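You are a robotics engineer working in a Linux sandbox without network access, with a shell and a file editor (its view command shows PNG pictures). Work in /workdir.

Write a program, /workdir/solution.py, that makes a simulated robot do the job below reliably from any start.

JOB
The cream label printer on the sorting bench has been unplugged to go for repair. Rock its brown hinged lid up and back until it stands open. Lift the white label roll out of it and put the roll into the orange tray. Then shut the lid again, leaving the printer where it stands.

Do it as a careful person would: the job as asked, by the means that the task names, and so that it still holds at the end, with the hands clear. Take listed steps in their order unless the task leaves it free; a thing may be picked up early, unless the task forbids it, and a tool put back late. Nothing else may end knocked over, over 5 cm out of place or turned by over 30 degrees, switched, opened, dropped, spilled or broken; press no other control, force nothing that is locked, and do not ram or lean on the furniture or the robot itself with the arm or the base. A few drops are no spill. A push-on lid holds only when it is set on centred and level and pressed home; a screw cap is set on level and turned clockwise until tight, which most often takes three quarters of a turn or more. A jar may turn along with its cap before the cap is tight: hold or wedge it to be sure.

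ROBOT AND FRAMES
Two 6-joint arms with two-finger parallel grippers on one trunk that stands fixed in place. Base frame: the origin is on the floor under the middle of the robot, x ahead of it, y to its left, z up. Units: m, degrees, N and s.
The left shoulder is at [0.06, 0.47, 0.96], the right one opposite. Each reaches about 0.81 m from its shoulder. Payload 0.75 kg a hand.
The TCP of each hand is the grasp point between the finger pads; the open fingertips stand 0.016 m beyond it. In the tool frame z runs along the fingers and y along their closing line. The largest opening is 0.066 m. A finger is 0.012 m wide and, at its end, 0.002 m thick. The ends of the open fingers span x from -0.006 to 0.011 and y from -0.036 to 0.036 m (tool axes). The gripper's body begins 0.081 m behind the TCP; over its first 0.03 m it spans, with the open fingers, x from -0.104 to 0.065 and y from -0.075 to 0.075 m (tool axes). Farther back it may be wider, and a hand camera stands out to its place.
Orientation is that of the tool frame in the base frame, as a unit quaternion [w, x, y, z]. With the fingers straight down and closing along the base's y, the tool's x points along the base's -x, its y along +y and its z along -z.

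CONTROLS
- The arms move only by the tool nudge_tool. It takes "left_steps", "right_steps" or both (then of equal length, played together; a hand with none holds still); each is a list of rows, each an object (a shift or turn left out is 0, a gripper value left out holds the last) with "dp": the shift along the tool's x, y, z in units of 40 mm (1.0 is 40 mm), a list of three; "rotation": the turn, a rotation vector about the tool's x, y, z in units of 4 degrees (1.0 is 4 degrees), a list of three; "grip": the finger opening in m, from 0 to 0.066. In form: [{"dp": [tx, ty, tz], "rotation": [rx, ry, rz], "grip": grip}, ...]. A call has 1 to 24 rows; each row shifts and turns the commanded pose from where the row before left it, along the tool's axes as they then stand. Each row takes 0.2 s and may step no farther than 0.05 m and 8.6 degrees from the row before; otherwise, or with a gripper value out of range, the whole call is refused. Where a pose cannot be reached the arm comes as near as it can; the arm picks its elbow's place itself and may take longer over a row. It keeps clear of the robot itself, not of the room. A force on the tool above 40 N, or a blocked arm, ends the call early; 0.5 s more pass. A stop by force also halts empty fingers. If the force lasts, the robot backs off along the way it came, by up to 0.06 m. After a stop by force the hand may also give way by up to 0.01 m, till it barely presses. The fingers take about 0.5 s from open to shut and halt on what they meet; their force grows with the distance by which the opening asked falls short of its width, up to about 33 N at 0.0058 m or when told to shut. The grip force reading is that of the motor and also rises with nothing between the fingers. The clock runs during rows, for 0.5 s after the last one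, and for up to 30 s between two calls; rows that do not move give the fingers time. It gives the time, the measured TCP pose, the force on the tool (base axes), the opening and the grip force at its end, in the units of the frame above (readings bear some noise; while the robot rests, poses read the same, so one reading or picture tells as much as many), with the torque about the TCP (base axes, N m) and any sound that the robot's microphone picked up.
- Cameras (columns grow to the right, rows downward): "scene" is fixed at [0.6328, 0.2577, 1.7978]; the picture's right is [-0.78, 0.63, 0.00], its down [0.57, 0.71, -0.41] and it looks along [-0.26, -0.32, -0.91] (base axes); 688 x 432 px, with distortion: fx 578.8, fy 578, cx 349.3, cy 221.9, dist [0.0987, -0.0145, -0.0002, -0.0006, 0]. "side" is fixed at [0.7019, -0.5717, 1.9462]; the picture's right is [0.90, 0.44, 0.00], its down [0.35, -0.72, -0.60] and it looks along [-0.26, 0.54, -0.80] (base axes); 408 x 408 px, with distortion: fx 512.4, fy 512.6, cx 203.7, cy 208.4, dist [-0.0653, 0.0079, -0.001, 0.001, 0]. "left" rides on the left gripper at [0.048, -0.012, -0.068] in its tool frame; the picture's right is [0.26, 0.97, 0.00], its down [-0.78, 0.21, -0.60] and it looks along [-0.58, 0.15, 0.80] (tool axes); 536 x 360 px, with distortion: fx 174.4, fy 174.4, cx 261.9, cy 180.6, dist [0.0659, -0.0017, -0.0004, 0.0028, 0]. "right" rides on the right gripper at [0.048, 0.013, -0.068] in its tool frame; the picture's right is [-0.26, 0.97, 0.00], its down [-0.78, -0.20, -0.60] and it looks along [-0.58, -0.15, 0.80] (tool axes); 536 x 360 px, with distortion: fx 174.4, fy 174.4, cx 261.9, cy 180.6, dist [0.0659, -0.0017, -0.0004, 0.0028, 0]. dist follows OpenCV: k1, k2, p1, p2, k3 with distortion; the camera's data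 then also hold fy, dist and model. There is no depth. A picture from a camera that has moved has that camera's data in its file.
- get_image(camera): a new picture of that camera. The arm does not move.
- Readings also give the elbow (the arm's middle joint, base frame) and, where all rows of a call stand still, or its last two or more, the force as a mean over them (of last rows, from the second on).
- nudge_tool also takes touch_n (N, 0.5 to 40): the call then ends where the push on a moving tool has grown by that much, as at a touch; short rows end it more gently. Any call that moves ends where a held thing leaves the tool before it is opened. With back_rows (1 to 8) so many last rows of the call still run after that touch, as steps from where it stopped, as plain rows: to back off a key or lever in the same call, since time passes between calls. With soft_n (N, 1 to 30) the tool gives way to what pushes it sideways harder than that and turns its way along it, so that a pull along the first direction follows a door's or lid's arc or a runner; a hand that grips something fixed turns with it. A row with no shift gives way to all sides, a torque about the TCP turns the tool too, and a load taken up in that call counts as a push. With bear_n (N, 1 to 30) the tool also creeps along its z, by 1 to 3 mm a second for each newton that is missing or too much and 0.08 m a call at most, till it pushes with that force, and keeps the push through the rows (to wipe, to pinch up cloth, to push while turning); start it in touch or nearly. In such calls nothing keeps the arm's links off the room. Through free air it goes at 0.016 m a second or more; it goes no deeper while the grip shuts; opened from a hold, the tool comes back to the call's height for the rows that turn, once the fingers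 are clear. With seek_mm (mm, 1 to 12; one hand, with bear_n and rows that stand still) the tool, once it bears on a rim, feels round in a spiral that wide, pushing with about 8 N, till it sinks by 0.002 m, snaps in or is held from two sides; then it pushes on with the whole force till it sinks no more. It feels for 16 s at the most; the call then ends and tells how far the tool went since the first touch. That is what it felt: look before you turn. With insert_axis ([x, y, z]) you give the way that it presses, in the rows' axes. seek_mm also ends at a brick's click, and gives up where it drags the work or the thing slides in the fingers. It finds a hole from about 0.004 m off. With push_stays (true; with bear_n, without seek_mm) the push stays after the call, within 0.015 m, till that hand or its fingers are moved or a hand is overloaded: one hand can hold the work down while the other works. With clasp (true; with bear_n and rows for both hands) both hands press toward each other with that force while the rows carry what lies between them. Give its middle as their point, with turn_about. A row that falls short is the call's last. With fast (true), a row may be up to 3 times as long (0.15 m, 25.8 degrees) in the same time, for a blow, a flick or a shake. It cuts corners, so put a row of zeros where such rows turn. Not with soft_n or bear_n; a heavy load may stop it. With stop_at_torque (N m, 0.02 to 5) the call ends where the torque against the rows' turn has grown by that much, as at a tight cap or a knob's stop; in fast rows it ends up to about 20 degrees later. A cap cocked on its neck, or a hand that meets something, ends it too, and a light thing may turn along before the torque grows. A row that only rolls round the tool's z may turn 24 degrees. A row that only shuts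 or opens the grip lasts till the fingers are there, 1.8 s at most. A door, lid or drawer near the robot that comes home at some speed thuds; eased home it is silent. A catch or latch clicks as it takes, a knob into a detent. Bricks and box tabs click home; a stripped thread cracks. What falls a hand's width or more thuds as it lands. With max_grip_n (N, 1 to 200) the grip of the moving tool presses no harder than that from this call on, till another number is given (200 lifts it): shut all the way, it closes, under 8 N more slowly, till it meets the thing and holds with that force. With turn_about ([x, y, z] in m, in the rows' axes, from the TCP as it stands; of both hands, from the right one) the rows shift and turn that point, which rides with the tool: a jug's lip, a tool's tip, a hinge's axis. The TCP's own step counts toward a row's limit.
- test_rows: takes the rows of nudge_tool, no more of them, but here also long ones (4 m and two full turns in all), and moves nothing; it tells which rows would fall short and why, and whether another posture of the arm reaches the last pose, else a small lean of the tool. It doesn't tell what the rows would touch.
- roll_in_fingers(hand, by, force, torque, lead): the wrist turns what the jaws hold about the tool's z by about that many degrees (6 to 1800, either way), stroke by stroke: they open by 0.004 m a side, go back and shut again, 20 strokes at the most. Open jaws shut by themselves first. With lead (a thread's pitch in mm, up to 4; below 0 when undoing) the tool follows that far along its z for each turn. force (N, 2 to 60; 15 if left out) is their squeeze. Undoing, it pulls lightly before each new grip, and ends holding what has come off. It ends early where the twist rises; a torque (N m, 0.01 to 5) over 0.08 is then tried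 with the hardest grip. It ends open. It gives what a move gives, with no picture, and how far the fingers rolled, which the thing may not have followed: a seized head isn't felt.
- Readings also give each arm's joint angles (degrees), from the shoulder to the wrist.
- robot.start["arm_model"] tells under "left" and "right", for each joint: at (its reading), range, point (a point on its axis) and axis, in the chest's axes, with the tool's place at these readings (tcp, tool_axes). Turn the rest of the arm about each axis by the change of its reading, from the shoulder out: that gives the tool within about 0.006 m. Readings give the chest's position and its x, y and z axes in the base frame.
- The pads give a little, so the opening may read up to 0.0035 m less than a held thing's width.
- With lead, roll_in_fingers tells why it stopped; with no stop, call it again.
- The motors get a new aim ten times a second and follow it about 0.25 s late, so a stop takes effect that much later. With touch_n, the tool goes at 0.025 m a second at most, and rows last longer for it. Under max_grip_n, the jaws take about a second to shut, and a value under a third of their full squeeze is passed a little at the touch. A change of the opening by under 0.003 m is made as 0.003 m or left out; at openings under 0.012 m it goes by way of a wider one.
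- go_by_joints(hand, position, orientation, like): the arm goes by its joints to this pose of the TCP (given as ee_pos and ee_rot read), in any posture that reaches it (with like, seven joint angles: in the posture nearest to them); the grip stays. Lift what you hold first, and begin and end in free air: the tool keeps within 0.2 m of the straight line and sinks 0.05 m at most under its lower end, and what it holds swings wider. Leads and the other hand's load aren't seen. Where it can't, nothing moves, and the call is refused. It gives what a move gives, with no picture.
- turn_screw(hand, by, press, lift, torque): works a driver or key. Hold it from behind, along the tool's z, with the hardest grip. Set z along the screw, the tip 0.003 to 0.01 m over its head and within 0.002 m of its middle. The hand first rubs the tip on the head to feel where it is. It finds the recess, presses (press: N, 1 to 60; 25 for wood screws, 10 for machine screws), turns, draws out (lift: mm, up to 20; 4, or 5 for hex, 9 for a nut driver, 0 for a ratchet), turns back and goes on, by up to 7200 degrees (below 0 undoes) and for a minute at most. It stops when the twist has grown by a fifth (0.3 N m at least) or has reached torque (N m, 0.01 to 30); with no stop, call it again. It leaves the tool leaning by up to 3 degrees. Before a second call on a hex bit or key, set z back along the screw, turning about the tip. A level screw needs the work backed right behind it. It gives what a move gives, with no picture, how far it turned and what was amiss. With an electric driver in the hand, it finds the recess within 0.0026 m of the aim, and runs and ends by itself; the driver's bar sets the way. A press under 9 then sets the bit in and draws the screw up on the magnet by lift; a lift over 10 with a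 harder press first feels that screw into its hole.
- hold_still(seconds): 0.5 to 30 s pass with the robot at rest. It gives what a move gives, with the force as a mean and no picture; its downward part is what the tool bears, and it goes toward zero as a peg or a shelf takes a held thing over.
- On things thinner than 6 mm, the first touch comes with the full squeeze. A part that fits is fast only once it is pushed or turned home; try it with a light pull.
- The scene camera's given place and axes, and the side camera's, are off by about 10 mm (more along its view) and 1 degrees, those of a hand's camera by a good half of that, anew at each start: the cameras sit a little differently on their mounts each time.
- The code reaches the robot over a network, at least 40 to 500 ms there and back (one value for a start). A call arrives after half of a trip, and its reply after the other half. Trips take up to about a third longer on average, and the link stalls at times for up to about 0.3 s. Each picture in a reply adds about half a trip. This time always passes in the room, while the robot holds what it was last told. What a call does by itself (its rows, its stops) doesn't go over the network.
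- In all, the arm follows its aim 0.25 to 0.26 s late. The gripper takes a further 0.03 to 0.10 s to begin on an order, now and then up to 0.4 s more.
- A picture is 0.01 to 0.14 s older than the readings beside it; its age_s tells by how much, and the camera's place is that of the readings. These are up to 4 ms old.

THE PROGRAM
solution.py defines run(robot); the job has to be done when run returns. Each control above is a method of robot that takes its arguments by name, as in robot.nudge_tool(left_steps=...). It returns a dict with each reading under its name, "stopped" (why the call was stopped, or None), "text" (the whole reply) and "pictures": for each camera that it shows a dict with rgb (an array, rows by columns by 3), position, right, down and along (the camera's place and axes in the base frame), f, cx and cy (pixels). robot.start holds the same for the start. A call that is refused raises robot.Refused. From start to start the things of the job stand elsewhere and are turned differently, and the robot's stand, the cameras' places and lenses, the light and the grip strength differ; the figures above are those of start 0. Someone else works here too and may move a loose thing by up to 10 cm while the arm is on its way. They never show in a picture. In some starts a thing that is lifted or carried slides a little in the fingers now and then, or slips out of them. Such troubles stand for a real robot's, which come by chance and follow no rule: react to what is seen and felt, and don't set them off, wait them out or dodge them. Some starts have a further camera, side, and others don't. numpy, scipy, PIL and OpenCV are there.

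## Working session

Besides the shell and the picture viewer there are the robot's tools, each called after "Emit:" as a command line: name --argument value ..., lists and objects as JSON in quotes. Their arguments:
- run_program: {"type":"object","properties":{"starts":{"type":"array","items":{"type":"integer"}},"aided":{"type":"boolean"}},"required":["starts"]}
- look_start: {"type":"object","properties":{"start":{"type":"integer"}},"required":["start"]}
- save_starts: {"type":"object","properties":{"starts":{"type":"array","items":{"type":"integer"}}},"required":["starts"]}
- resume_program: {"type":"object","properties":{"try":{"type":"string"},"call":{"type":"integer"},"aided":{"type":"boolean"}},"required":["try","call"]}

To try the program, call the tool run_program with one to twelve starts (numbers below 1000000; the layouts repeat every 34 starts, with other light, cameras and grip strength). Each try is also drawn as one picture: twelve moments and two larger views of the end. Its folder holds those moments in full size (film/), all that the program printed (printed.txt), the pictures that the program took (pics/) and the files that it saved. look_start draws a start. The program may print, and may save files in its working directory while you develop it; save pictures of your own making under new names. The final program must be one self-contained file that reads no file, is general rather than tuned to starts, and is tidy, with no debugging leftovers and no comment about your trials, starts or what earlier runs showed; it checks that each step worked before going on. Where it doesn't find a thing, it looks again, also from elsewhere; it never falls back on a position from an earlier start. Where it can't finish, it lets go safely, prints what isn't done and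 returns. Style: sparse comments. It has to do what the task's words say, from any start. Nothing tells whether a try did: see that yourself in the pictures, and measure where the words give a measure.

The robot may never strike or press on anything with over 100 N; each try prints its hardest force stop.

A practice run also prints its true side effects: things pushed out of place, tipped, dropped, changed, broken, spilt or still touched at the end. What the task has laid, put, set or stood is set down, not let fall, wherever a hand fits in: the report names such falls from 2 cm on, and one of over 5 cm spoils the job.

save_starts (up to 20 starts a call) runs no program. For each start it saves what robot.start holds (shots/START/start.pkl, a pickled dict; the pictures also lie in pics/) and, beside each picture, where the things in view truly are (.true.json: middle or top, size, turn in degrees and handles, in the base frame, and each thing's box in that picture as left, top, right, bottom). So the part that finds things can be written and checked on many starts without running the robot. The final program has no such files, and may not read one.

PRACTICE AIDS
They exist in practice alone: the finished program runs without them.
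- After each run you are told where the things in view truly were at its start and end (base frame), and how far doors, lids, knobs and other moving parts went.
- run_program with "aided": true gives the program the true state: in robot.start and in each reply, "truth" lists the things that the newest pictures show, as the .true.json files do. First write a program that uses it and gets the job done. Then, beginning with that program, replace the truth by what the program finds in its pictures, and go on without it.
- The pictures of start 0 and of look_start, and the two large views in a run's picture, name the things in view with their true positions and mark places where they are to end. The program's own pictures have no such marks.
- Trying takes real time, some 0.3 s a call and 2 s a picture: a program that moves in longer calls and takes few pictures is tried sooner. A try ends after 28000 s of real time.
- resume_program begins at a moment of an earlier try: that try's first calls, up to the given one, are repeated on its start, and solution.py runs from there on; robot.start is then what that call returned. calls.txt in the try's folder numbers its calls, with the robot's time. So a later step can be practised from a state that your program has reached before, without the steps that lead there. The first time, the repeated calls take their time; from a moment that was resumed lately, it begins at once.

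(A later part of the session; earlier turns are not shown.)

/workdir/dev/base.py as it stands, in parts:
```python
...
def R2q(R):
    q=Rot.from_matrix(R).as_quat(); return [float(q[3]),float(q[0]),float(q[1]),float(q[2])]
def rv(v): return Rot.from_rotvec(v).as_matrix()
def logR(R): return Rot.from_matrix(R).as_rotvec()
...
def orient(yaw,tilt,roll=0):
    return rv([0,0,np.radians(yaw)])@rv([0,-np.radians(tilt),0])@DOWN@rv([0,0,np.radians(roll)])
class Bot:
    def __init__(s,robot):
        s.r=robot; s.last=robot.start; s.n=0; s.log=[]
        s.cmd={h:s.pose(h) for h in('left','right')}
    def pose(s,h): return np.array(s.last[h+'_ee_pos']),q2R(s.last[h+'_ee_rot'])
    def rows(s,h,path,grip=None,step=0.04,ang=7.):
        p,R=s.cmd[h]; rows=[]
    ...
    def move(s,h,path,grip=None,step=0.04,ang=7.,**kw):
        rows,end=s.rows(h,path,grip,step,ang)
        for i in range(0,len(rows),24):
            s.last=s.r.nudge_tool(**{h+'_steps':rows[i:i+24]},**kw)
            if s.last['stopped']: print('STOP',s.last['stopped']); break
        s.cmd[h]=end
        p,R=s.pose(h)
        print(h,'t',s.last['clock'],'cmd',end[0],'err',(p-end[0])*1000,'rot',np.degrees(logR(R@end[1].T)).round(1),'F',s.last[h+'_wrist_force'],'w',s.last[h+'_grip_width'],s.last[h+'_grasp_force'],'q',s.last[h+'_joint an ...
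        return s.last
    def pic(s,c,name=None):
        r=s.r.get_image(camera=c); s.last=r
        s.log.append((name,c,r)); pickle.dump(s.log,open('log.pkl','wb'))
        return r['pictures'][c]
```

View /workdir/pics/a.jpg

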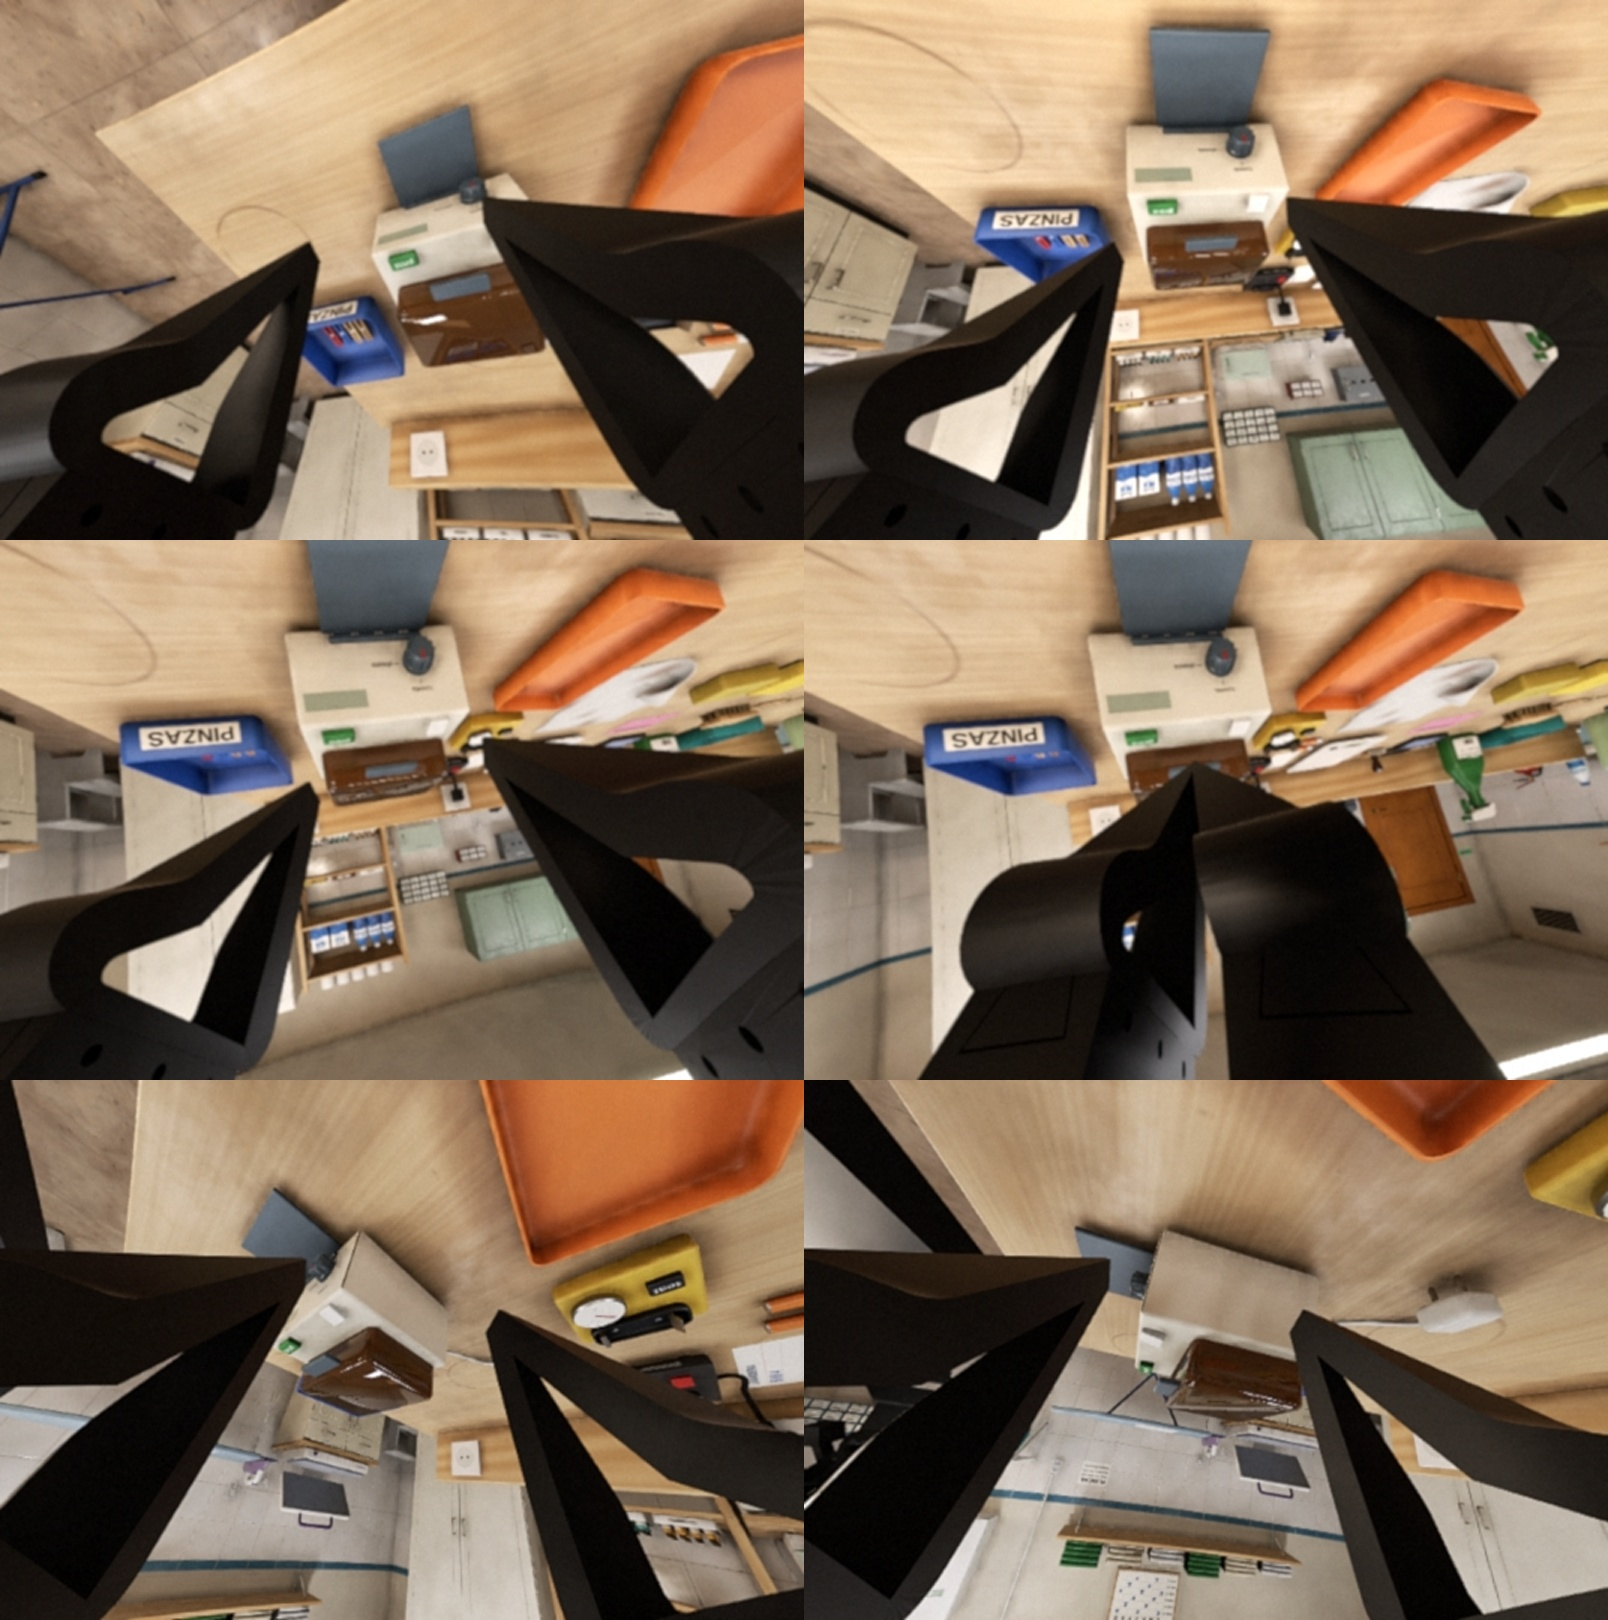

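```bash
cd /workdir; cat > dev/kin.py <<'E'
class Kin:
    """Closed-form kinematics of one arm: yaw, shoulder, elbow and a spherical wrist."""
    def __init__(s,start,h):
        m=start['arm_model'][h]; keep=[i for i,a in enumerate(m['axis']) if np.linalg.norm(a)>0.5]
        C=np.array(start['chest position']); A=np.array(start['chest axes']).T
        s.keep=keep
        s.axis=np.array([A@m['axis'][i] for i in keep]); s.axis/=np.linalg.norm(s.axis,axis=1)[:,None]
        s.point=np.array([C+A@m['point'][i] for i in keep])
        s.at=np.radians([m['at'][i] for i in keep]); s.lim=np.radians([m['range'][i] for i in keep])
        s.tcp=C+A@m['tcp']; s.R=A@Rot.from_matrix(np.array(m['tool_axes']).T).as_matrix()
        s.S=s.point[1]; s.a=np.linalg.norm(s.point[2]-s.S); s.b=np.linalg.norm(s.point[4]-s.point[2]); s.c=np.linalg.norm(s.tcp-s.point[4])
        s.sg=-np.sign(s.axis[0][2])
        u=s.point[2]-s.S; s.off=np.arctan2(np.hypot(u[0],u[1]),u[2])-s.at[1]
    def fk(s,q,full=False):
        R=np.eye(3); t=np.zeros(3); P=[];X=[]
        for ax,pt,d in zip(s.axis,s.point,np.array(q)-s.at):
            P.append(R@pt+t); X.append(R@ax)
            r=rv(ax*d); t=t+R@(pt-r@pt); R=R@r
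        if full: return R@s.tcp+t,R@s.R,np.array(P),np.array(X)
        return R@s.tcp+t,R@s.R
    def ik(s,p,R):
        w=np.array(p)-s.c*R[:,2]-s.S; D=np.linalg.norm(w)
        if D>s.a+s.b: return None,s.a+s.b-D
        az=np.arctan2(w[1],w[0]); el=np.arctan2(np.hypot(w[0],w[1]),w[2])
        up=el-np.arccos((s.a**2+D*D-s.b**2)/(2*s.a*D)); fo=el+np.arccos((s.b**2+D*D-s.a**2)/(2*s.b*D))
        F=rv([0,0,az])@rv([0,fo,0]); M=F.T@R
        out=[]
        for k in(1,-1):
            q5=k*np.arccos(np.clip(M[2,2],-1,1)); q4=np.arctan2(k*M[1,2],k*M[0,2]); q6=np.arctan2(k*M[2,1],-k*M[2,0])
            out.append(np.array([-s.sg*az,up-s.off,fo-up+s.off,-s.sg*q4,q5,-s.sg*q6]))
        return out,s.a+s.b-D
E
python3 - <<'E'
exec(open('dev/base.py').read()+open('dev/kin.py').read())
s=pickle.load(open('shots/0/start.pkl','rb'))
for h in('left','right'):
    k=Kin(s,h); print(k.a,k.b,k.c,np.degrees(k.off))
    for q in ([41.0, 22.5, 62.0, 6.6, 76.2, -19.3],[31.6, 33.1, 57.5, 26.1, 74.1, -62.1],[62.5, -0.9, 106.3, -40.5, 47.1, 63.4]):
        p,R=k.fk(np.radians(q)); print(h,p,q,np.degrees(k.ik(p,R)[0][0]))
E
```

```text
0.30584793607281385 0.3000136830212915 0.19971492182608688 11.223874391620765
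left [0.4487 0.1023 1.0564] [41.0, 22.5, 62.0, 6.6, 76.2, -19.3] [ 41.0055  22.4598  62.0707   6.6156  76.1159 -19.2633]
left [0.4983 0.1009 1.0031] [31.6, 33.1, 57.5, 26.1, 74.1, -62.1] [ 31.6005  33.0605  57.576   26.1484  74.0365 -62.0914]
left [0.3502 0.1184 1.0383] [62.5, -0.9, 106.3, -40.5, 47.1, 63.4] [ 62.5071  -0.9093 106.3224 -40.5672  47.0649  63.4983]
0.30584234500801233 0.2999725820804293 0.19971206773753056 11.234177843861696
right [ 0.4488 -0.1028  1.0564] [41.0, 22.5, 62.0, 6.6, 76.2, -19.3] [ 40.9959  22.4757  62.0288   6.6176  76.1474 -19.259 ]
right [ 0.4984 -0.1013  1.0031] [31.6, 33.1, 57.5, 26.1, 74.1, -62.1] [ 31.5926  33.0869  57.5181  26.1443  74.0713 -62.072 ]
right [ 0.3502 -0.1188  1.0384] [62.5, -0.9, 106.3, -40.5, 47.1, 63.4] [ 62.5071  -0.9083 106.3009 -40.5555  47.0839  63.4937]
```

```bash
cd /workdir; python3 - <<'E'
s=open('dev/base.py').read()
s=s.replace("""        s.cmd={h:s.pose(h) for h in('left','right')}
""","""        s.cmd={h:s.pose(h) for h in('left','right')}
        s.kin={h:Kin(robot.start,h) for h in('left','right')} if 'arm_model' in robot.start else None
""")
s=s.replace("""r=s.r.get_image(camera=c); s.last=r
        s.log.append((name,c,r))""","""r=s.r.get_image(camera=c)
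        print('  pic',name,c,[(t['name'][-7:],t.get('now',t['centre'])) for t in r.get('truth',[]) if t['name'] in('printer lid','label printer','label roll')])
        s.log.append((name,c,r,s.last))""")
s=s.replace("""list(s.last.get('pictures',{})))""","""[l for l in s.last['text'].split('\\n') if 'reach' in l or 'sound' in l or 'heard' in l],[t['now'] for t in s.last.get('truth',[]) if t['name']=='printer lid'])""")
open('dev/base.py','w').write(s)
E
cat > dev/e2.py <<'E'
def run(robot):
    b=Bot(robot)
    h='right'
    b.move('left',[([0.40,0.2,1.12],orient(-30,40)),([0.54,0.085,1.04],orient(-75,85))]); b.pic('left','obs')
    R=orient(25,70); z=R[:,2]
    tip=lambda x,y,zz: (np.array([x,y,zz])-0.016*z,R)
    b.move(h,[([0.36,-0.13,1.10],orient(25,30)),tip(0.44,-0.10,1.0)]); b.pic(h,'a')
    b.move(h,[tip(0.47,-0.085,0.975)]); b.pic(h,'b'); b.pic('left','b')
    b.move(h,[tip(0.47,-0.085,0.968)],grip=0.0); b.pic(h,'c'); b.pic('left','c')
    b.move(h,[tip(0.505,-0.08,0.966)],step=0.01); b.pic(h,'d'); b.pic('left','d')
    for a in (15,25,35,45):
        b.move(h,[tip(0.617-0.114*np.cos(np.radians(a)),-0.08,0.954+0.114*np.sin(np.radians(a)))],step=0.005); b.pic('left','e%d'%a)
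    b.pic(h,'f')
    for a in (35,25):
        b.move(h,[tip(0.617-0.114*np.cos(np.radians(a)),-0.08,0.954+0.114*np.sin(np.radians(a)))],step=0.005); b.pic('left','g%d'%a)
E
cat dev/base.py dev/kin.py dev/e2.py > solution.py
cat > dev/mont.py <<'E'
import sys,pickle,cv2,numpy as np,glob
def mont(d,sel=None,cols=3,sc=1.0,crop=None,out='pics/a.jpg',flip=True):
    L=pickle.load(open(d+'/log.pkl','rb')); ims=[]
    for i,e in enumerate(L):
        n,c,r=e[:3]
        if sel is not None and i not in sel: continue
        im=r['pictures'][c]['rgb'][...,::-1].copy()
        if c in('left','right'):
            if crop: im=im[crop[1]:crop[3],crop[0]:crop[2]]
            if flip: im=im[::-1,::-1]
            W,H=im.shape[1],im.shape[0]
        else:
            W,H=(crop[2]-crop[0],crop[3]-crop[1]) if crop else (536,360)
        im=cv2.resize(im,(int(W*sc),int(H*sc)),interpolation=cv2.INTER_CUBIC); cv2.putText(im,f'{i} {n} {c}',(5,20),0,0.6,(0,255,0),2); ims.append(im)
    while len(ims)%cols: ims.append(ims[0]*0)
    cv2.imwrite(out,np.vstack([np.hstack(ims[j:j+cols]) for j in range(0,len(ims),cols)]),[1,92])
E
```

```text
(no output)
```

Emit:
run_program --starts '[0]' --aided true

```text
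start 0: the program ran to its end; ended at 27 s after 26 calls; force stops 0; side effects: none; picture: runs/004_start0/film.png
truly, at the start (base frame, m): printer lid middle [0.562, -0.08, 0.981], turned to -0.0 degrees (shut 0.0, open 95.0); lost property tray middle [0.529, 0.181, 0.875], turned 169.0 degrees; print button middle [0.484, -0.125, 0.954], slid to -0.0 (shut 0.0, open 0.004); printer switch middle [0.483, -0.035, 0.954], turned to -0.0 degrees (shut 0.0, open 18.0); label dial middle [0.462, -0.047, 0.901], turned to 0.0 degrees (shut 0.0, open 180.0); label printer middle [0.508, -0.08, 0.905], turned -90.0 degrees
truly, at the end (base frame, m): printer lid middle [0.58, -0.08, 1.003], turned to 26.6 degrees (shut 0.0, open 95.0); label roll middle [0.561, -0.08, 0.95], turned -90.0 degrees; lost property tray middle [0.529, 0.181, 0.875], turned 169.0 degrees; printer switch middle [0.483, -0.035, 0.954], turned to -0.0 degrees (shut 0.0, open 18.0); print button middle [0.484, -0.125, 0.954], slid to -0.0 (shut 0.0, open 0.004); label dial middle [0.462, -0.047, 0.901], turned to 0.0 degrees (shut 0.0, open 180.0); label printer middle [0.507, -0.08, 0.905], turned -90.0 degrees; tester button middle [0.688, 0.177, 0.887], slid to -0.0 (shut 0.0, open 0.004); battery tester middle [0.71, 0.15, 0.88], turned -90.0 degrees; label printer cord middle [0.703, -0.057, 0.867]; label printer plug middle [0.726, 0.02, 0.881], turned 87.0 degrees; battery tester spring contact middle [0.738, 0.175, 0.896], slid to -0.0 (shut 0.0, open 0.004); peg jaw middle [0.664, -0.256, 0.869], turned to -0.0 degrees (shut 0.0, open 14.0); clothes peg middle [0.66, -0.264, 0.869], turned -180.0 degrees; peg jaw middle [0.664, -0.276, 0.869], turned to -0.0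 degrees (shut 0.0, open 14.0); clothes peg middle [0.66, -0.284, 0.869], turned -180.0 degrees
truly, parts that move: printer lid turns from 0 (shut) to 95 (open) degrees: -0 at the start, -0 to 26.6 on the way, 26.6 at the end; print button slides from 0 (shut) to 4 (open) mm: -0 at the start, -0 to -0 on the way, -0 at the end; printer switch turns from 0 (shut) to 18 (open) degrees: -0 at the start, -0 to -0 on the way, -0 at the end; label dial turns from 0 (shut) to 180 (open) degrees: 0 at the start, 0 to 0 on the way, 0 at the end; tester button slides from 0 (shut) to 4 (open) mm: -0 at the start, -0 to -0 on the way, -0 at the end; battery tester spring contact slides from 0 (shut) to 4 (open) mm: -0 at the start, -0 to -0 on the way, -0 at the end; charger switch turns from 0 (shut) to 18 (open) degrees: -0 at the start, -0 to -0 on the way, -0 at the end; peg jaw turns from 0 (shut) to 14 (open) degrees: -0 at the start, -0 to -0 on the way, -0 at the end
8, 0.0, 112.7, -121.2, 30.1, 135.0] [] [-0.0]
  pic c right [('ter lid', -0.0), ('el roll', [0.569, -0.08, 0.95]), ('printer', [0.508, -0.08, 0.905])]
  pic c left [('ter lid', -0.0), ('el roll', [0.569, -0.08, 0.95]), ('printer', [0.508, -0.08, 0.905])]
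right t 13.9 cmd [ 0.4914 -0.0864  0.9715] err [-3.1736 -1.9459  3.0277] rot [ 0.5 -0.  -0.1] F [-10.3, -9.7, 2.5] w 0.0 26.1 q [49.5, 19.7, 0.0, 107.2, -121.9, 27.4, 134.3] [] [-0.0]
  pic d right [('ter lid', -0.0), ('el roll', [0.569, -0.08, 0.95]), ('printer', [0.508, -0.08, 0.905])]
  pic d left [('ter lid', -0.0), ('el roll', [0.569, -0.08, 0.95]), ('printer', [0.508, -0.08, 0.905])]
right t 16.3 cmd [ 0.4933 -0.0864  0.989 ] err [ -2.658   -0.3459 -14.5777] rot [-1.1  1.3  0.1] F [-3.8, -1.4, -7.2] w 0.0 25.8 q [49.3, 19.9, 0.0, 105.6, -116.6, 25.4, 127.9] [] [-0.0]
  pic e15 left [('ter lid', -0.0), ('el roll', [0.569, -0.08, 0.95]), ('printer', [0.508, -0.08, 0.905])]
right t 18.3 cmd [ 0.5001 -0.0864  1.0077] err [ -4.7545   0.4541 -28.2508] rot [-1.7  2.4  0.3] F [-6.1, -1.1, -12.3] w 0.0 26.1 q [48.7, 19.6, 0.0, 103.8, -110.5, 23.2, 121.2] [] [0.1]
  pic e25 left [('ter lid', 0.1), ('el roll', [0.57, -0.08, 0.95]), ('printer', [0.508, -0.08, 0.907])]
right t 20.3 cmd [ 0.51   -0.0864  1.0249] err [ -3.0903   2.1541 -20.06  ] rot [-1.3  1.5  0.1] F [-1.7, 0.6, -7.8] w 0.0 25.5 q [47.8, 18.8, 0.0, 100.2, -103.6, 21.7, 113.0] [] [15.0]
  pic e35 left [('ter lid', 15.1), ('el roll', [0.561, -0.08, 0.95]), ('printer', [0.507, -0.08, 0.905])]
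right t 22.3 cmd [ 0.5228 -0.0864  1.0401] err [ -2.7634   1.7541 -17.4825] rot [-1.1  1.5  0.1] F [-2.7, 0.1, -7.2] w 0.0 26.0 q [46.4, 18.7, 0.0, 96.6, -95.4, 19.9, 103.6] [] [25.8]
  pic e45 left [('ter lid', 25.9), ('el roll', [0.561, -0.08, 0.95]), ('printer', [0.507, -0.08, 0.905])]
  pic f right [('ter lid', 26.1), ('el roll', [0.561, -0.08, 0.95]), ('printer', [0.507, -0.08, 0.905])]
right t 24.7 cmd [ 0.51   -0.0864  1.0249] err [  1.6097   1.3541 -13.56  ] rot [-0.8  1.3  0. ] F [14.3, 12.9, -3.0] w 0.0 25.5 q [47.2, 18.6, 0.0, 99.3, -102.6, 21.1, 111.8] [] [26.6]
  pic g35 left [('ter lid', 26.6), ('el roll', [0.561, -0.08, 0.95]), ('printer', [0.507, -0.08, 0.905])]
right t 26.7 cmd [ 0.5001 -0.0864  1.0077] err [ 3.0455  0.7541 -6.1508] rot [-0.3  0.9  0.2] F [10.4, 9.1, -1.3] w 0.0 26.1 q [48.1, 18.6, 0.0, 102.0, -109.5, 22.8, 119.7] [] [26.6]
  pic g25 left [('ter lid', 26.6), ('el roll', [0.561, -0.08, 0.95]), ('printer', [0.507, -0.08, 0.905])]
```

```bash
cd /workdir; head -12 runs/004_start0/printed.txt | cut -c1-250; python3 - <<'E'
exec(open('dev/mont.py').read())
mont('runs/004_start0',[2,3,6,7,8,9,10,11,12],3,2.0,(130,60,400,260))
L=pickle.load(open('runs/004_start0/log.pkl','rb'))
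print([t for t in L[-1][2]['truth'] if 'roll' in t['name']])
E
```

```text
left t 4.1 cmd [0.54  0.085 1.04 ] err [-3.4  0.5  1.1] rot [0.2 0.2 0. ] F [-16.0, 6.5, 1.0] w 0.066 0.1 q [24.3, 29.1, 0.0, 87.3, 104.4, 52.7, -119.2] [] [-0.0]
  pic obs left [('ter lid', -0.0), ('printer', [0.508, -0.08, 0.905])]
right t 7.7 cmd [ 0.4264 -0.1064  1.0055] err [ 0.6264  0.5541 10.0277] rot [1.4 0.4 0.1] F [0.8, 1.1, 5.6] w 0.066 0.1 q [55.1, 7.1, 0.0, 116.7, -110.6, 29.7, 125.7] [] [-0.0]
  pic a right [('ter lid', -0.0), ('printer', [0.508, -0.08, 0.905])]
right t 9.2 cmd [ 0.4564 -0.0914  0.9805] err [-1.7736 -2.7459  2.7277] rot [0.3 0.2 0.1] F [-9.8, -10.2, 1.9] w 0.066 0.1 q [52.7, 14.7, 0.0, 112.9, -118.8, 29.7, 132.8] [] [-0.0]
  pic b right [('ter lid', -0.0), ('el roll', [0.569, -0.08, 0.95]), ('printer', [0.508, -0.08, 0.905])]
  pic b left [('ter lid', -0.0), ('el roll', [0.569, -0.08, 0.95]), ('printer', [0.508, -0.08, 0.905])]
right t 11.5 cmd [ 0.4564 -0.0914  0.9735] err [-0.2736  0.1541  4.7277] rot [ 0.4 -0.3  0.5] F [-2.4, -4.0, 5.4] w 0.0 25.9 q [52.7, 15.8, 0.0, 112.7, -121.2, 30.1, 135.0] [] [-0.0]
  pic c right [('ter lid', -0.0), ('el roll', [0.569, -0.08, 0.95]), ('printer', [0.508, -0.08, 0.905])]
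  pic c left [('ter lid', -0.0), ('el roll', [0.569, -0.08, 0.95]), ('printer', [0.508, -0.08, 0.905])]
right t 13.9 cmd [ 0.4914 -0.0864  0.9715] err [-3.1736 -1.9459  3.0277] rot [ 0.5 -0.  -0.1] F [-10.3, -9.7, 2.5] w 0.0 26.1 q [49.5, 19.7, 0.0, 107.2, -121.9, 27.4, 134.3] [] [-0.0]
  pic d right [('ter lid', -0.0), ('el roll', [0.569, -0.08, 0.95]), ('printer', [0.508, -0.08, 0.905])]
[{'name': 'label roll', 'centre': [0.561, -0.08, 0.95], 'size': [0.06, 0.06, 0.06], 'yaw': -90.0, 'tilt': 9, 'foot_top_z': [0.915, 0.984]}]
```

View /workdir/pics/a.jpg

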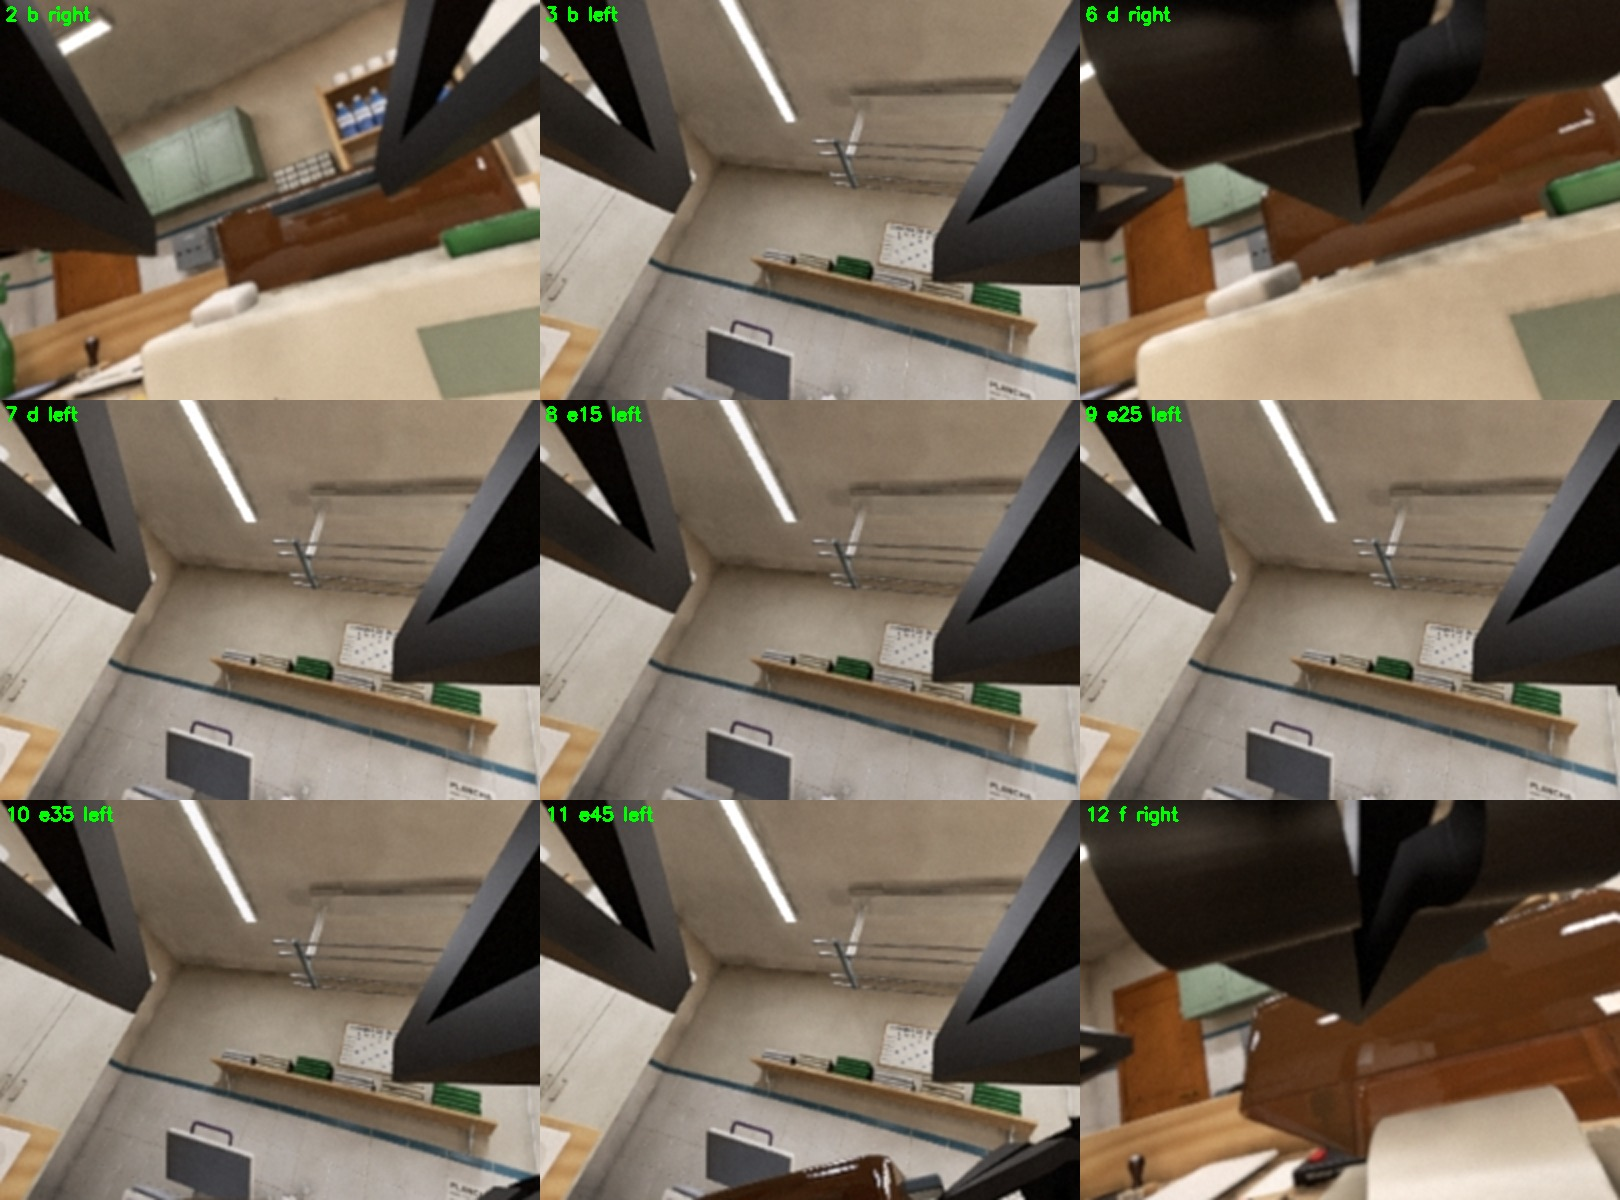

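```bash
cd /workdir; python3 - <<'E'
exec(open('dev/mont.py').read())
mont('runs/004_start0',[3,7,9,10,11,14],2,2.5,(120,0,440,130))
E
```

```text
(no output)
```

View /workdir/pics/a.jpg

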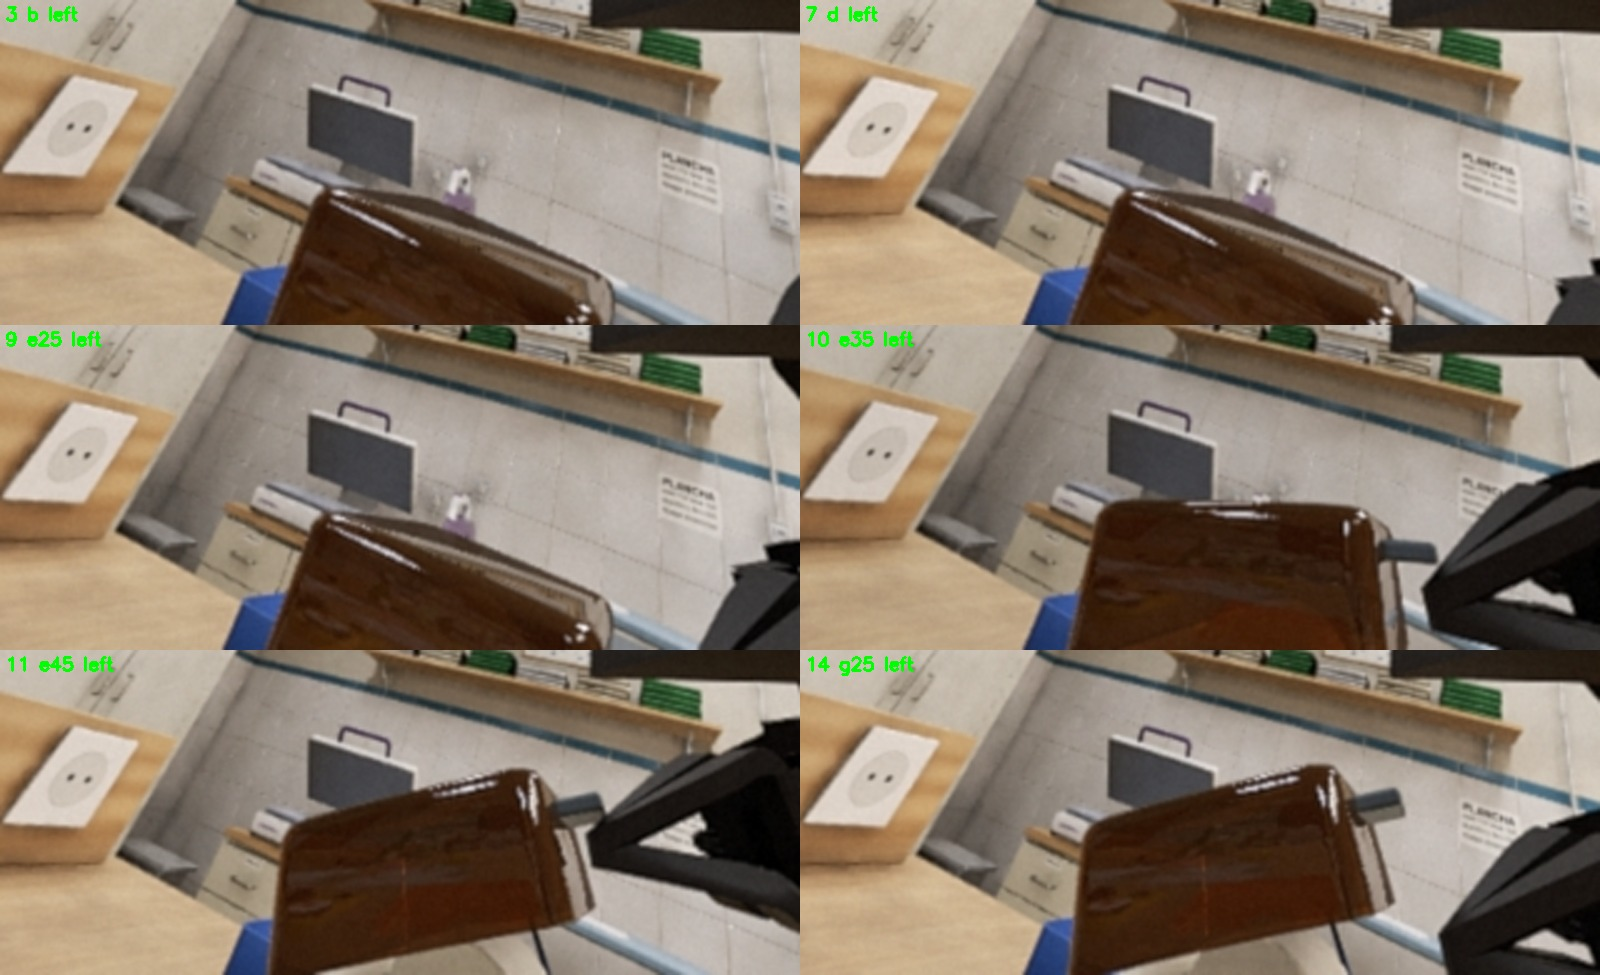

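```bash
cd /workdir; cat >> dev/base.py <<'E'
    def go(s,h,p,R,flip=0):
        sol,m=s.kin[h].ik(p,R); q=np.degrees(sol[flip]); like=[q[0],q[1],0.,q[2],q[3],q[4],q[5]]
        s.last=s.r.go_by_joints(hand=h,position=list(map(float,p)),orientation=R2q(R),like=list(map(float,like)))
        s.cmd[h]=(np.array(p,float),R); pp,RR=s.pose(h)
        print(h,'go t',s.last['clock'],'err',((pp-p)*1000).round(1),np.degrees(logR(RR@R.T)).round(1),q.round(0),s.last[h+'_joint angles'],s.last['stopped'])
    def tr(s):
        return [(t['name'][-7:],t.get('now',t['centre']),t.get('tilt')) for t in s.last.get('truth',[]) if t['name'] in('printer lid','label printer','label roll')]
E
sed -i "s/\[t\['now'\] for t in s.last.get('truth',\[\]) if t\['name'\]=='printer lid'\])/s.tr())/; s/'cmd',end\[0\],'err',(p-end\[0\])\*1000,/'err',((p-end[0])*1000).round(1),/; s/'w',s.last\[h+'_grip_width'\],s.last\[h+'_grasp_force'\],'q',s.last\[h+'_joint angles'\],/'w',s.last[h+'_grip_width'],/" dev/base.py
sed -i "/print('  pic',name/d" dev/base.py
cat > dev/e3.py <<'E'
def run(robot):
    b=Bot(robot)
    h='right'
    b.go('left',[0.55,0.11,1.02],orient(-75,45)); b.pic('left','obs')
    def tip(x,y,zz,R): return (np.array([x,y,zz])-0.016*R[:,2],R)
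    R=orient(20,90)
    b.go(h,*tip(0.42,-0.11,1.06,R),flip=1)
    b.move(h,[tip(0.46,-0.095,0.968,R)],grip=0.0); b.pic(h,'a'); b.pic('left','a')
    b.move(h,[tip(0.511,-0.08,0.966,R)],step=0.01); b.pic('left','b')
    for a in (10,15,20,25,30,40,50,60,70,80,90,100,106,112):
        R=orient(20,90-max(0,a-40)*0.3)
        b.move(h,[tip(0.617-0.112*np.cos(np.radians(a)),-0.08,0.954+0.112*np.sin(np.radians(a)),R)],step=0.005)
        if a in (20,30,60,90,112): b.pic('left','e%d'%a)
    b.move(h,[tip(0.55,-0.10,1.09,R)],grip=0.066);b.pic('left','open')
    b.go(h,[0.48,-0.08,1.08],orient(0,40)); b.pic(h,'in1');b.pic('left','in1')
    b.move(h,[([0.52,-0.08,1.05],orient(0,30))]); b.pic(h,'in2');b.pic('left','in2')
    b.move(h,[([0.51,-0.08,1.01],orient(0,45))]); b.pic(h,'in3');b.pic('left','in3')
    b.pic('scene');b.pic('side')
    b.move('left',[([0.54,0.07,1.07],orient(-65,35))]); b.pic('left','top')
E
cat dev/base.py dev/kin.py dev/e3.py > solution.py
```

```text
(no output)
```

Emit:
run_program --starts '[0]' --aided true

```text
start 0: the program ran to its end; ended at 48 s after 42 calls; force stops 0; side effects: none; picture: runs/005_start0/film.png
truly, at the start (base frame, m): printer lid middle [0.562, -0.08, 0.981], turned to -0.0 degrees (shut 0.0, open 95.0); lost property tray middle [0.529, 0.181, 0.875], turned 169.0 degrees; print button middle [0.484, -0.125, 0.954], slid to -0.0 (shut 0.0, open 0.004); printer switch middle [0.483, -0.035, 0.954], turned to -0.0 degrees (shut 0.0, open 18.0); label dial middle [0.462, -0.047, 0.901], turned to 0.0 degrees (shut 0.0, open 180.0); label printer middle [0.508, -0.08, 0.905], turned -90.0 degrees
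truly, at the end (base frame, m): printer lid middle [0.65, -0.08, 1.007], turned to 95.0 degrees (shut 0.0, open 95.0); label roll middle [0.566, -0.078, 0.95], turned -91.0 degrees; lost property tray middle [0.529, 0.181, 0.875], turned 169.0 degrees; printer switch middle [0.485, -0.032, 0.954], turned to -0.0 degrees (shut 0.0, open 18.0); print button middle [0.484, -0.122, 0.954], slid to -0.0 (shut 0.0, open 0.004); label printer middle [0.508, -0.077, 0.905], turned -91.0 degrees; label dial middle [0.463, -0.043, 0.901], turned to 0.0 degrees (shut 0.0, open 180.0); label printer cord middle [0.703, -0.058, 0.867]; label printer plug middle [0.726, 0.02, 0.881], turned 87.0 degrees; tester button middle [0.688, 0.177, 0.887], slid to -0.0 (shut 0.0, open 0.004); peg jaw middle [0.664, -0.256, 0.869], turned to -0.0 degrees (shut 0.0, open 14.0); battery tester middle [0.71, 0.15, 0.88], turned -90.0 degrees; clothes peg middle [0.66, -0.264, 0.869], turned -180.0 degrees; peg jaw middle [0.664, -0.276, 0.869], turned to -0.0 degrees (shut 0.0, open 14.0); battery tester spring contact middle [0.738, 0.175, 0.896], slid to -0.0 (shut 0.0, open 0.004); clothes peg middle [0.66, -0.284, 0.869], turned -180.0 degrees
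truly, parts that move: printer lid turns from 0 (shut) to 95 (open) degrees: -0 at the start, -0 to 95 on the way, 95 at the end; print button slides from 0 (shut) to 4 (open) mm: -0 at the start, -0 to -0 on the way, -0 at the end; printer switch turns from 0 (shut) to 18 (open) degrees: -0 at the start, -0 to -0 on the way, -0 at the end; label dial turns from 0 (shut) to 180 (open) degrees: 0 at the start, 0 to 0 on the way, 0 at the end; tester button slides from 0 (shut) to 4 (open) mm: -0 at the start, -0 to -0 on the way, -0 at the end; battery tester spring contact slides from 0 (shut) to 4 (open) mm: -0 at the start, -0 to -0 on the way, -0 at the end; charger switch turns from 0 (shut) to 18 (open) degrees: -0 at the start, -0 to -0 on the way, -0 at the end; kitchen scale tare button slides from 0 (shut) to 2 (open) mm: -0 at the start, -0 to -0 on the way, -0 at the end
3.6 -44.7] rot [-3.3  3.3  0.5] F [-4.5, 0.0, -15.9] w 0.0 [] [('ter lid', 0.2, None), ('printer', [0.512, -0.078, 0.914], 5)]
right t 22.2 err [ -4.3   3.7 -26.8] rot [-1.7  1.6  0.6] F [-6.9, -2.9, -7.2] w 0.0 [] [('ter lid', 24.6, None), ('printer', [0.508, -0.077, 0.905], 0)]
right t 24.0 err [ -4.6   4.4 -17.6] rot [-1.5  1.   0.7] F [-7.4, -1.3, -3.4] w 0.0 [] [('ter lid', 39.3, None), ('printer', [0.508, -0.077, 0.905], 0)]
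right t 26.0 err [-3.1  2.3 -9.5] rot [-0.8  0.8  0.5] F [-11.7, -7.7, 0.2] w 0.0 [] [('ter lid', 50.5, None), ('el roll', [0.561, -0.078, 0.949], 15), ('printer', [0.508, -0.077, 0.905], 0)]
right t 27.6 err [-2.8  1.7 -5.5] rot [-0.6  0.3  0.4] F [-13.7, -9.6, 0.9] w 0.0 [] [('ter lid', 61.8, None), ('el roll', [0.561, -0.078, 0.949], 15), ('printer', [0.508, -0.077, 0.905], 0)]
right t 29.2 err [-2.  -0.2 -3.7] rot [-0.4  0.3  0.1] F [-14.0, -9.6, 2.2] w 0.0 [] [('ter lid', 77.7, None), ('el roll', [0.561, -0.078, 0.949], 15), ('printer', [0.508, -0.077, 0.905], 0)]
right t 31.3 err [-2.6 -0.3 -1.9] rot [0.  0.2 0.3] F [-13.0, -11.2, 2.8] w 0.0 [] [('ter lid', 90.7, None), ('el roll', [0.561, -0.078, 0.949], 15), ('printer', [0.508, -0.077, 0.905], 0)]
right t 32.7 err [-1.6 -0.6 -0.5] rot [-0.2 -0.1  0.3] F [-13.4, -12.1, 2.8] w 0.0 [] [('ter lid', 95.0, None), ('el roll', [0.561, -0.078, 0.949], 15), ('printer', [0.508, -0.077, 0.905], 0)]
right t 34.1 err [-1.7 -0.   2.3] rot [ 0.2 -0.1  0.3] F [-15.2, -13.1, 3.3] w 0.0 [] [('ter lid', 95.0, None), ('el roll', [0.561, -0.078, 0.949], 15), ('printer', [0.508, -0.077, 0.905], 0)]
right t 35.9 err [  4.4   3.5 -26. ] rot [-1.6  1.7  0.1] F [12.3, 11.9, -1.1] w 0.0656 [] [('ter lid', 95.0, None), ('el roll', [0.566, -0.078, 0.95], 5), ('printer', [0.508, -0.077, 0.905], 0)]
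right go t 40.1 err [-0.9 -0.6 -8.9] [-0.6  1.   0.3] [ 53.  27.  57. -33.  72.  57.] [53.1, 27.1, 0.0, 57.9, -32.1, 72.3, 56.3] None
right t 42.1 err [-0.8 -0.3 -8.8] rot [-1.   0.3  0.1] F [-18.7, -21.0, -10.5] w 0.0656 [] [('ter lid', 95.0, None), ('el roll', [0.566, -0.078, 0.95], 5), ('printer', [0.508, -0.077, 0.905], 0)]
right t 44.4 err [  3.2  -0.7 -30.1] rot [-2.1  2.4 -0.4] F [15.9, 19.6, 0.9] w 0.0656 [] [('ter lid', 95.0, None), ('el roll', [0.566, -0.078, 0.95], 5), ('printer', [0.508, -0.077, 0.905], 0)]
left t 47.5 err [-1.8  0.8 -9.3] rot [ 0.5  0.6 -0.1] F [-23.8, 16.7, -9.9] w 0.066 [] [('ter lid', 95.0, None), ('el roll', [0.566, -0.078, 0.95], 5), ('printer', [0.508, -0.077, 0.905], 0)]
```

```bash
cd /workdir; head -9 runs/005_start0/printed.txt | cut -c1-200; python3 - <<'E'
exec(open('dev/mont.py').read())
mont('runs/005_start0',[2,5,8,10,11,12,13,14,15,18,16,17],3,1.0)
E
```

```text
left go t 2.5 err [-2.3 -0.2 -5.8] [ 0.8  1.1 -0.3] [ 26.  31.  64.  39.  58. -62.] [26.4, 31.8, 0.0, 63.2, 38.1, 59.4, -61.0] None
right go t 7.2 err [  2.4   2.7 -17.8] [-1.8  1.4 -0. ] [ 61.   7. 123.  54. -55. -39.] [61.1, 8.9, 0.0, 122.4, 54.5, -54.0, -38.9] None
right t 8.7 err [-3.7 -4.4 -8.1] rot [-0.8  0.8  0. ] F [-7.7, -9.4, 6.4] w 0.0 [] [('ter lid', -0.0, None), ('printer', [0.508, -0.08, 0.905], 0)]
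right t 11.7 err [-4.8  0.3 -2.3] rot [-0.4  0.1  0.3] F [-11.5, -9.9, 6.2] w 0.0 [] [('ter lid', -0.0, None), ('printer', [0.508, -0.08, 0.905], 0)]
right t 13.2 err [-0.1  0.6 -9.7] rot [-1.  -0.2  0.3] F [4.1, 3.9, -0.3] w 0.0 [] [('ter lid', -0.0, None), ('printer', [0.508, -0.08, 0.905], 0)]
right t 14.4 err [ -2.4   0.7 -19.8] rot [-1.7  1.   0.3] F [2.0, 3.7, -5.9] w 0.0 [] [('ter lid', -0.0, None), ('printer', [0.508, -0.08, 0.905], 0)]
right t 15.6 err [ -2.8  -1.  -28.7] rot [-2.3  1.9  0.2] F [-1.7, -1.0, -9.4] w 0.0 [] [('ter lid', -0.0, None), ('printer', [0.508, -0.08, 0.905], 0)]
right t 17.2 err [ -2.1  -0.4 -30. ] rot [-2.5  2.   0. ] F [-1.8, -0.1, -9.7] w 0.0 [] [('ter lid', -0.0, None), ('printer', [0.508, -0.08, 0.905], 0)]
right t 18.4 err [ -4.5   1.4 -37.6] rot [-3.   2.8  0.5] F [-7.3, -2.4, -13.5] w 0.0 [] [('ter lid', 0.1, None), ('printer', [0.508, -0.079, 0.906], 0)]
```

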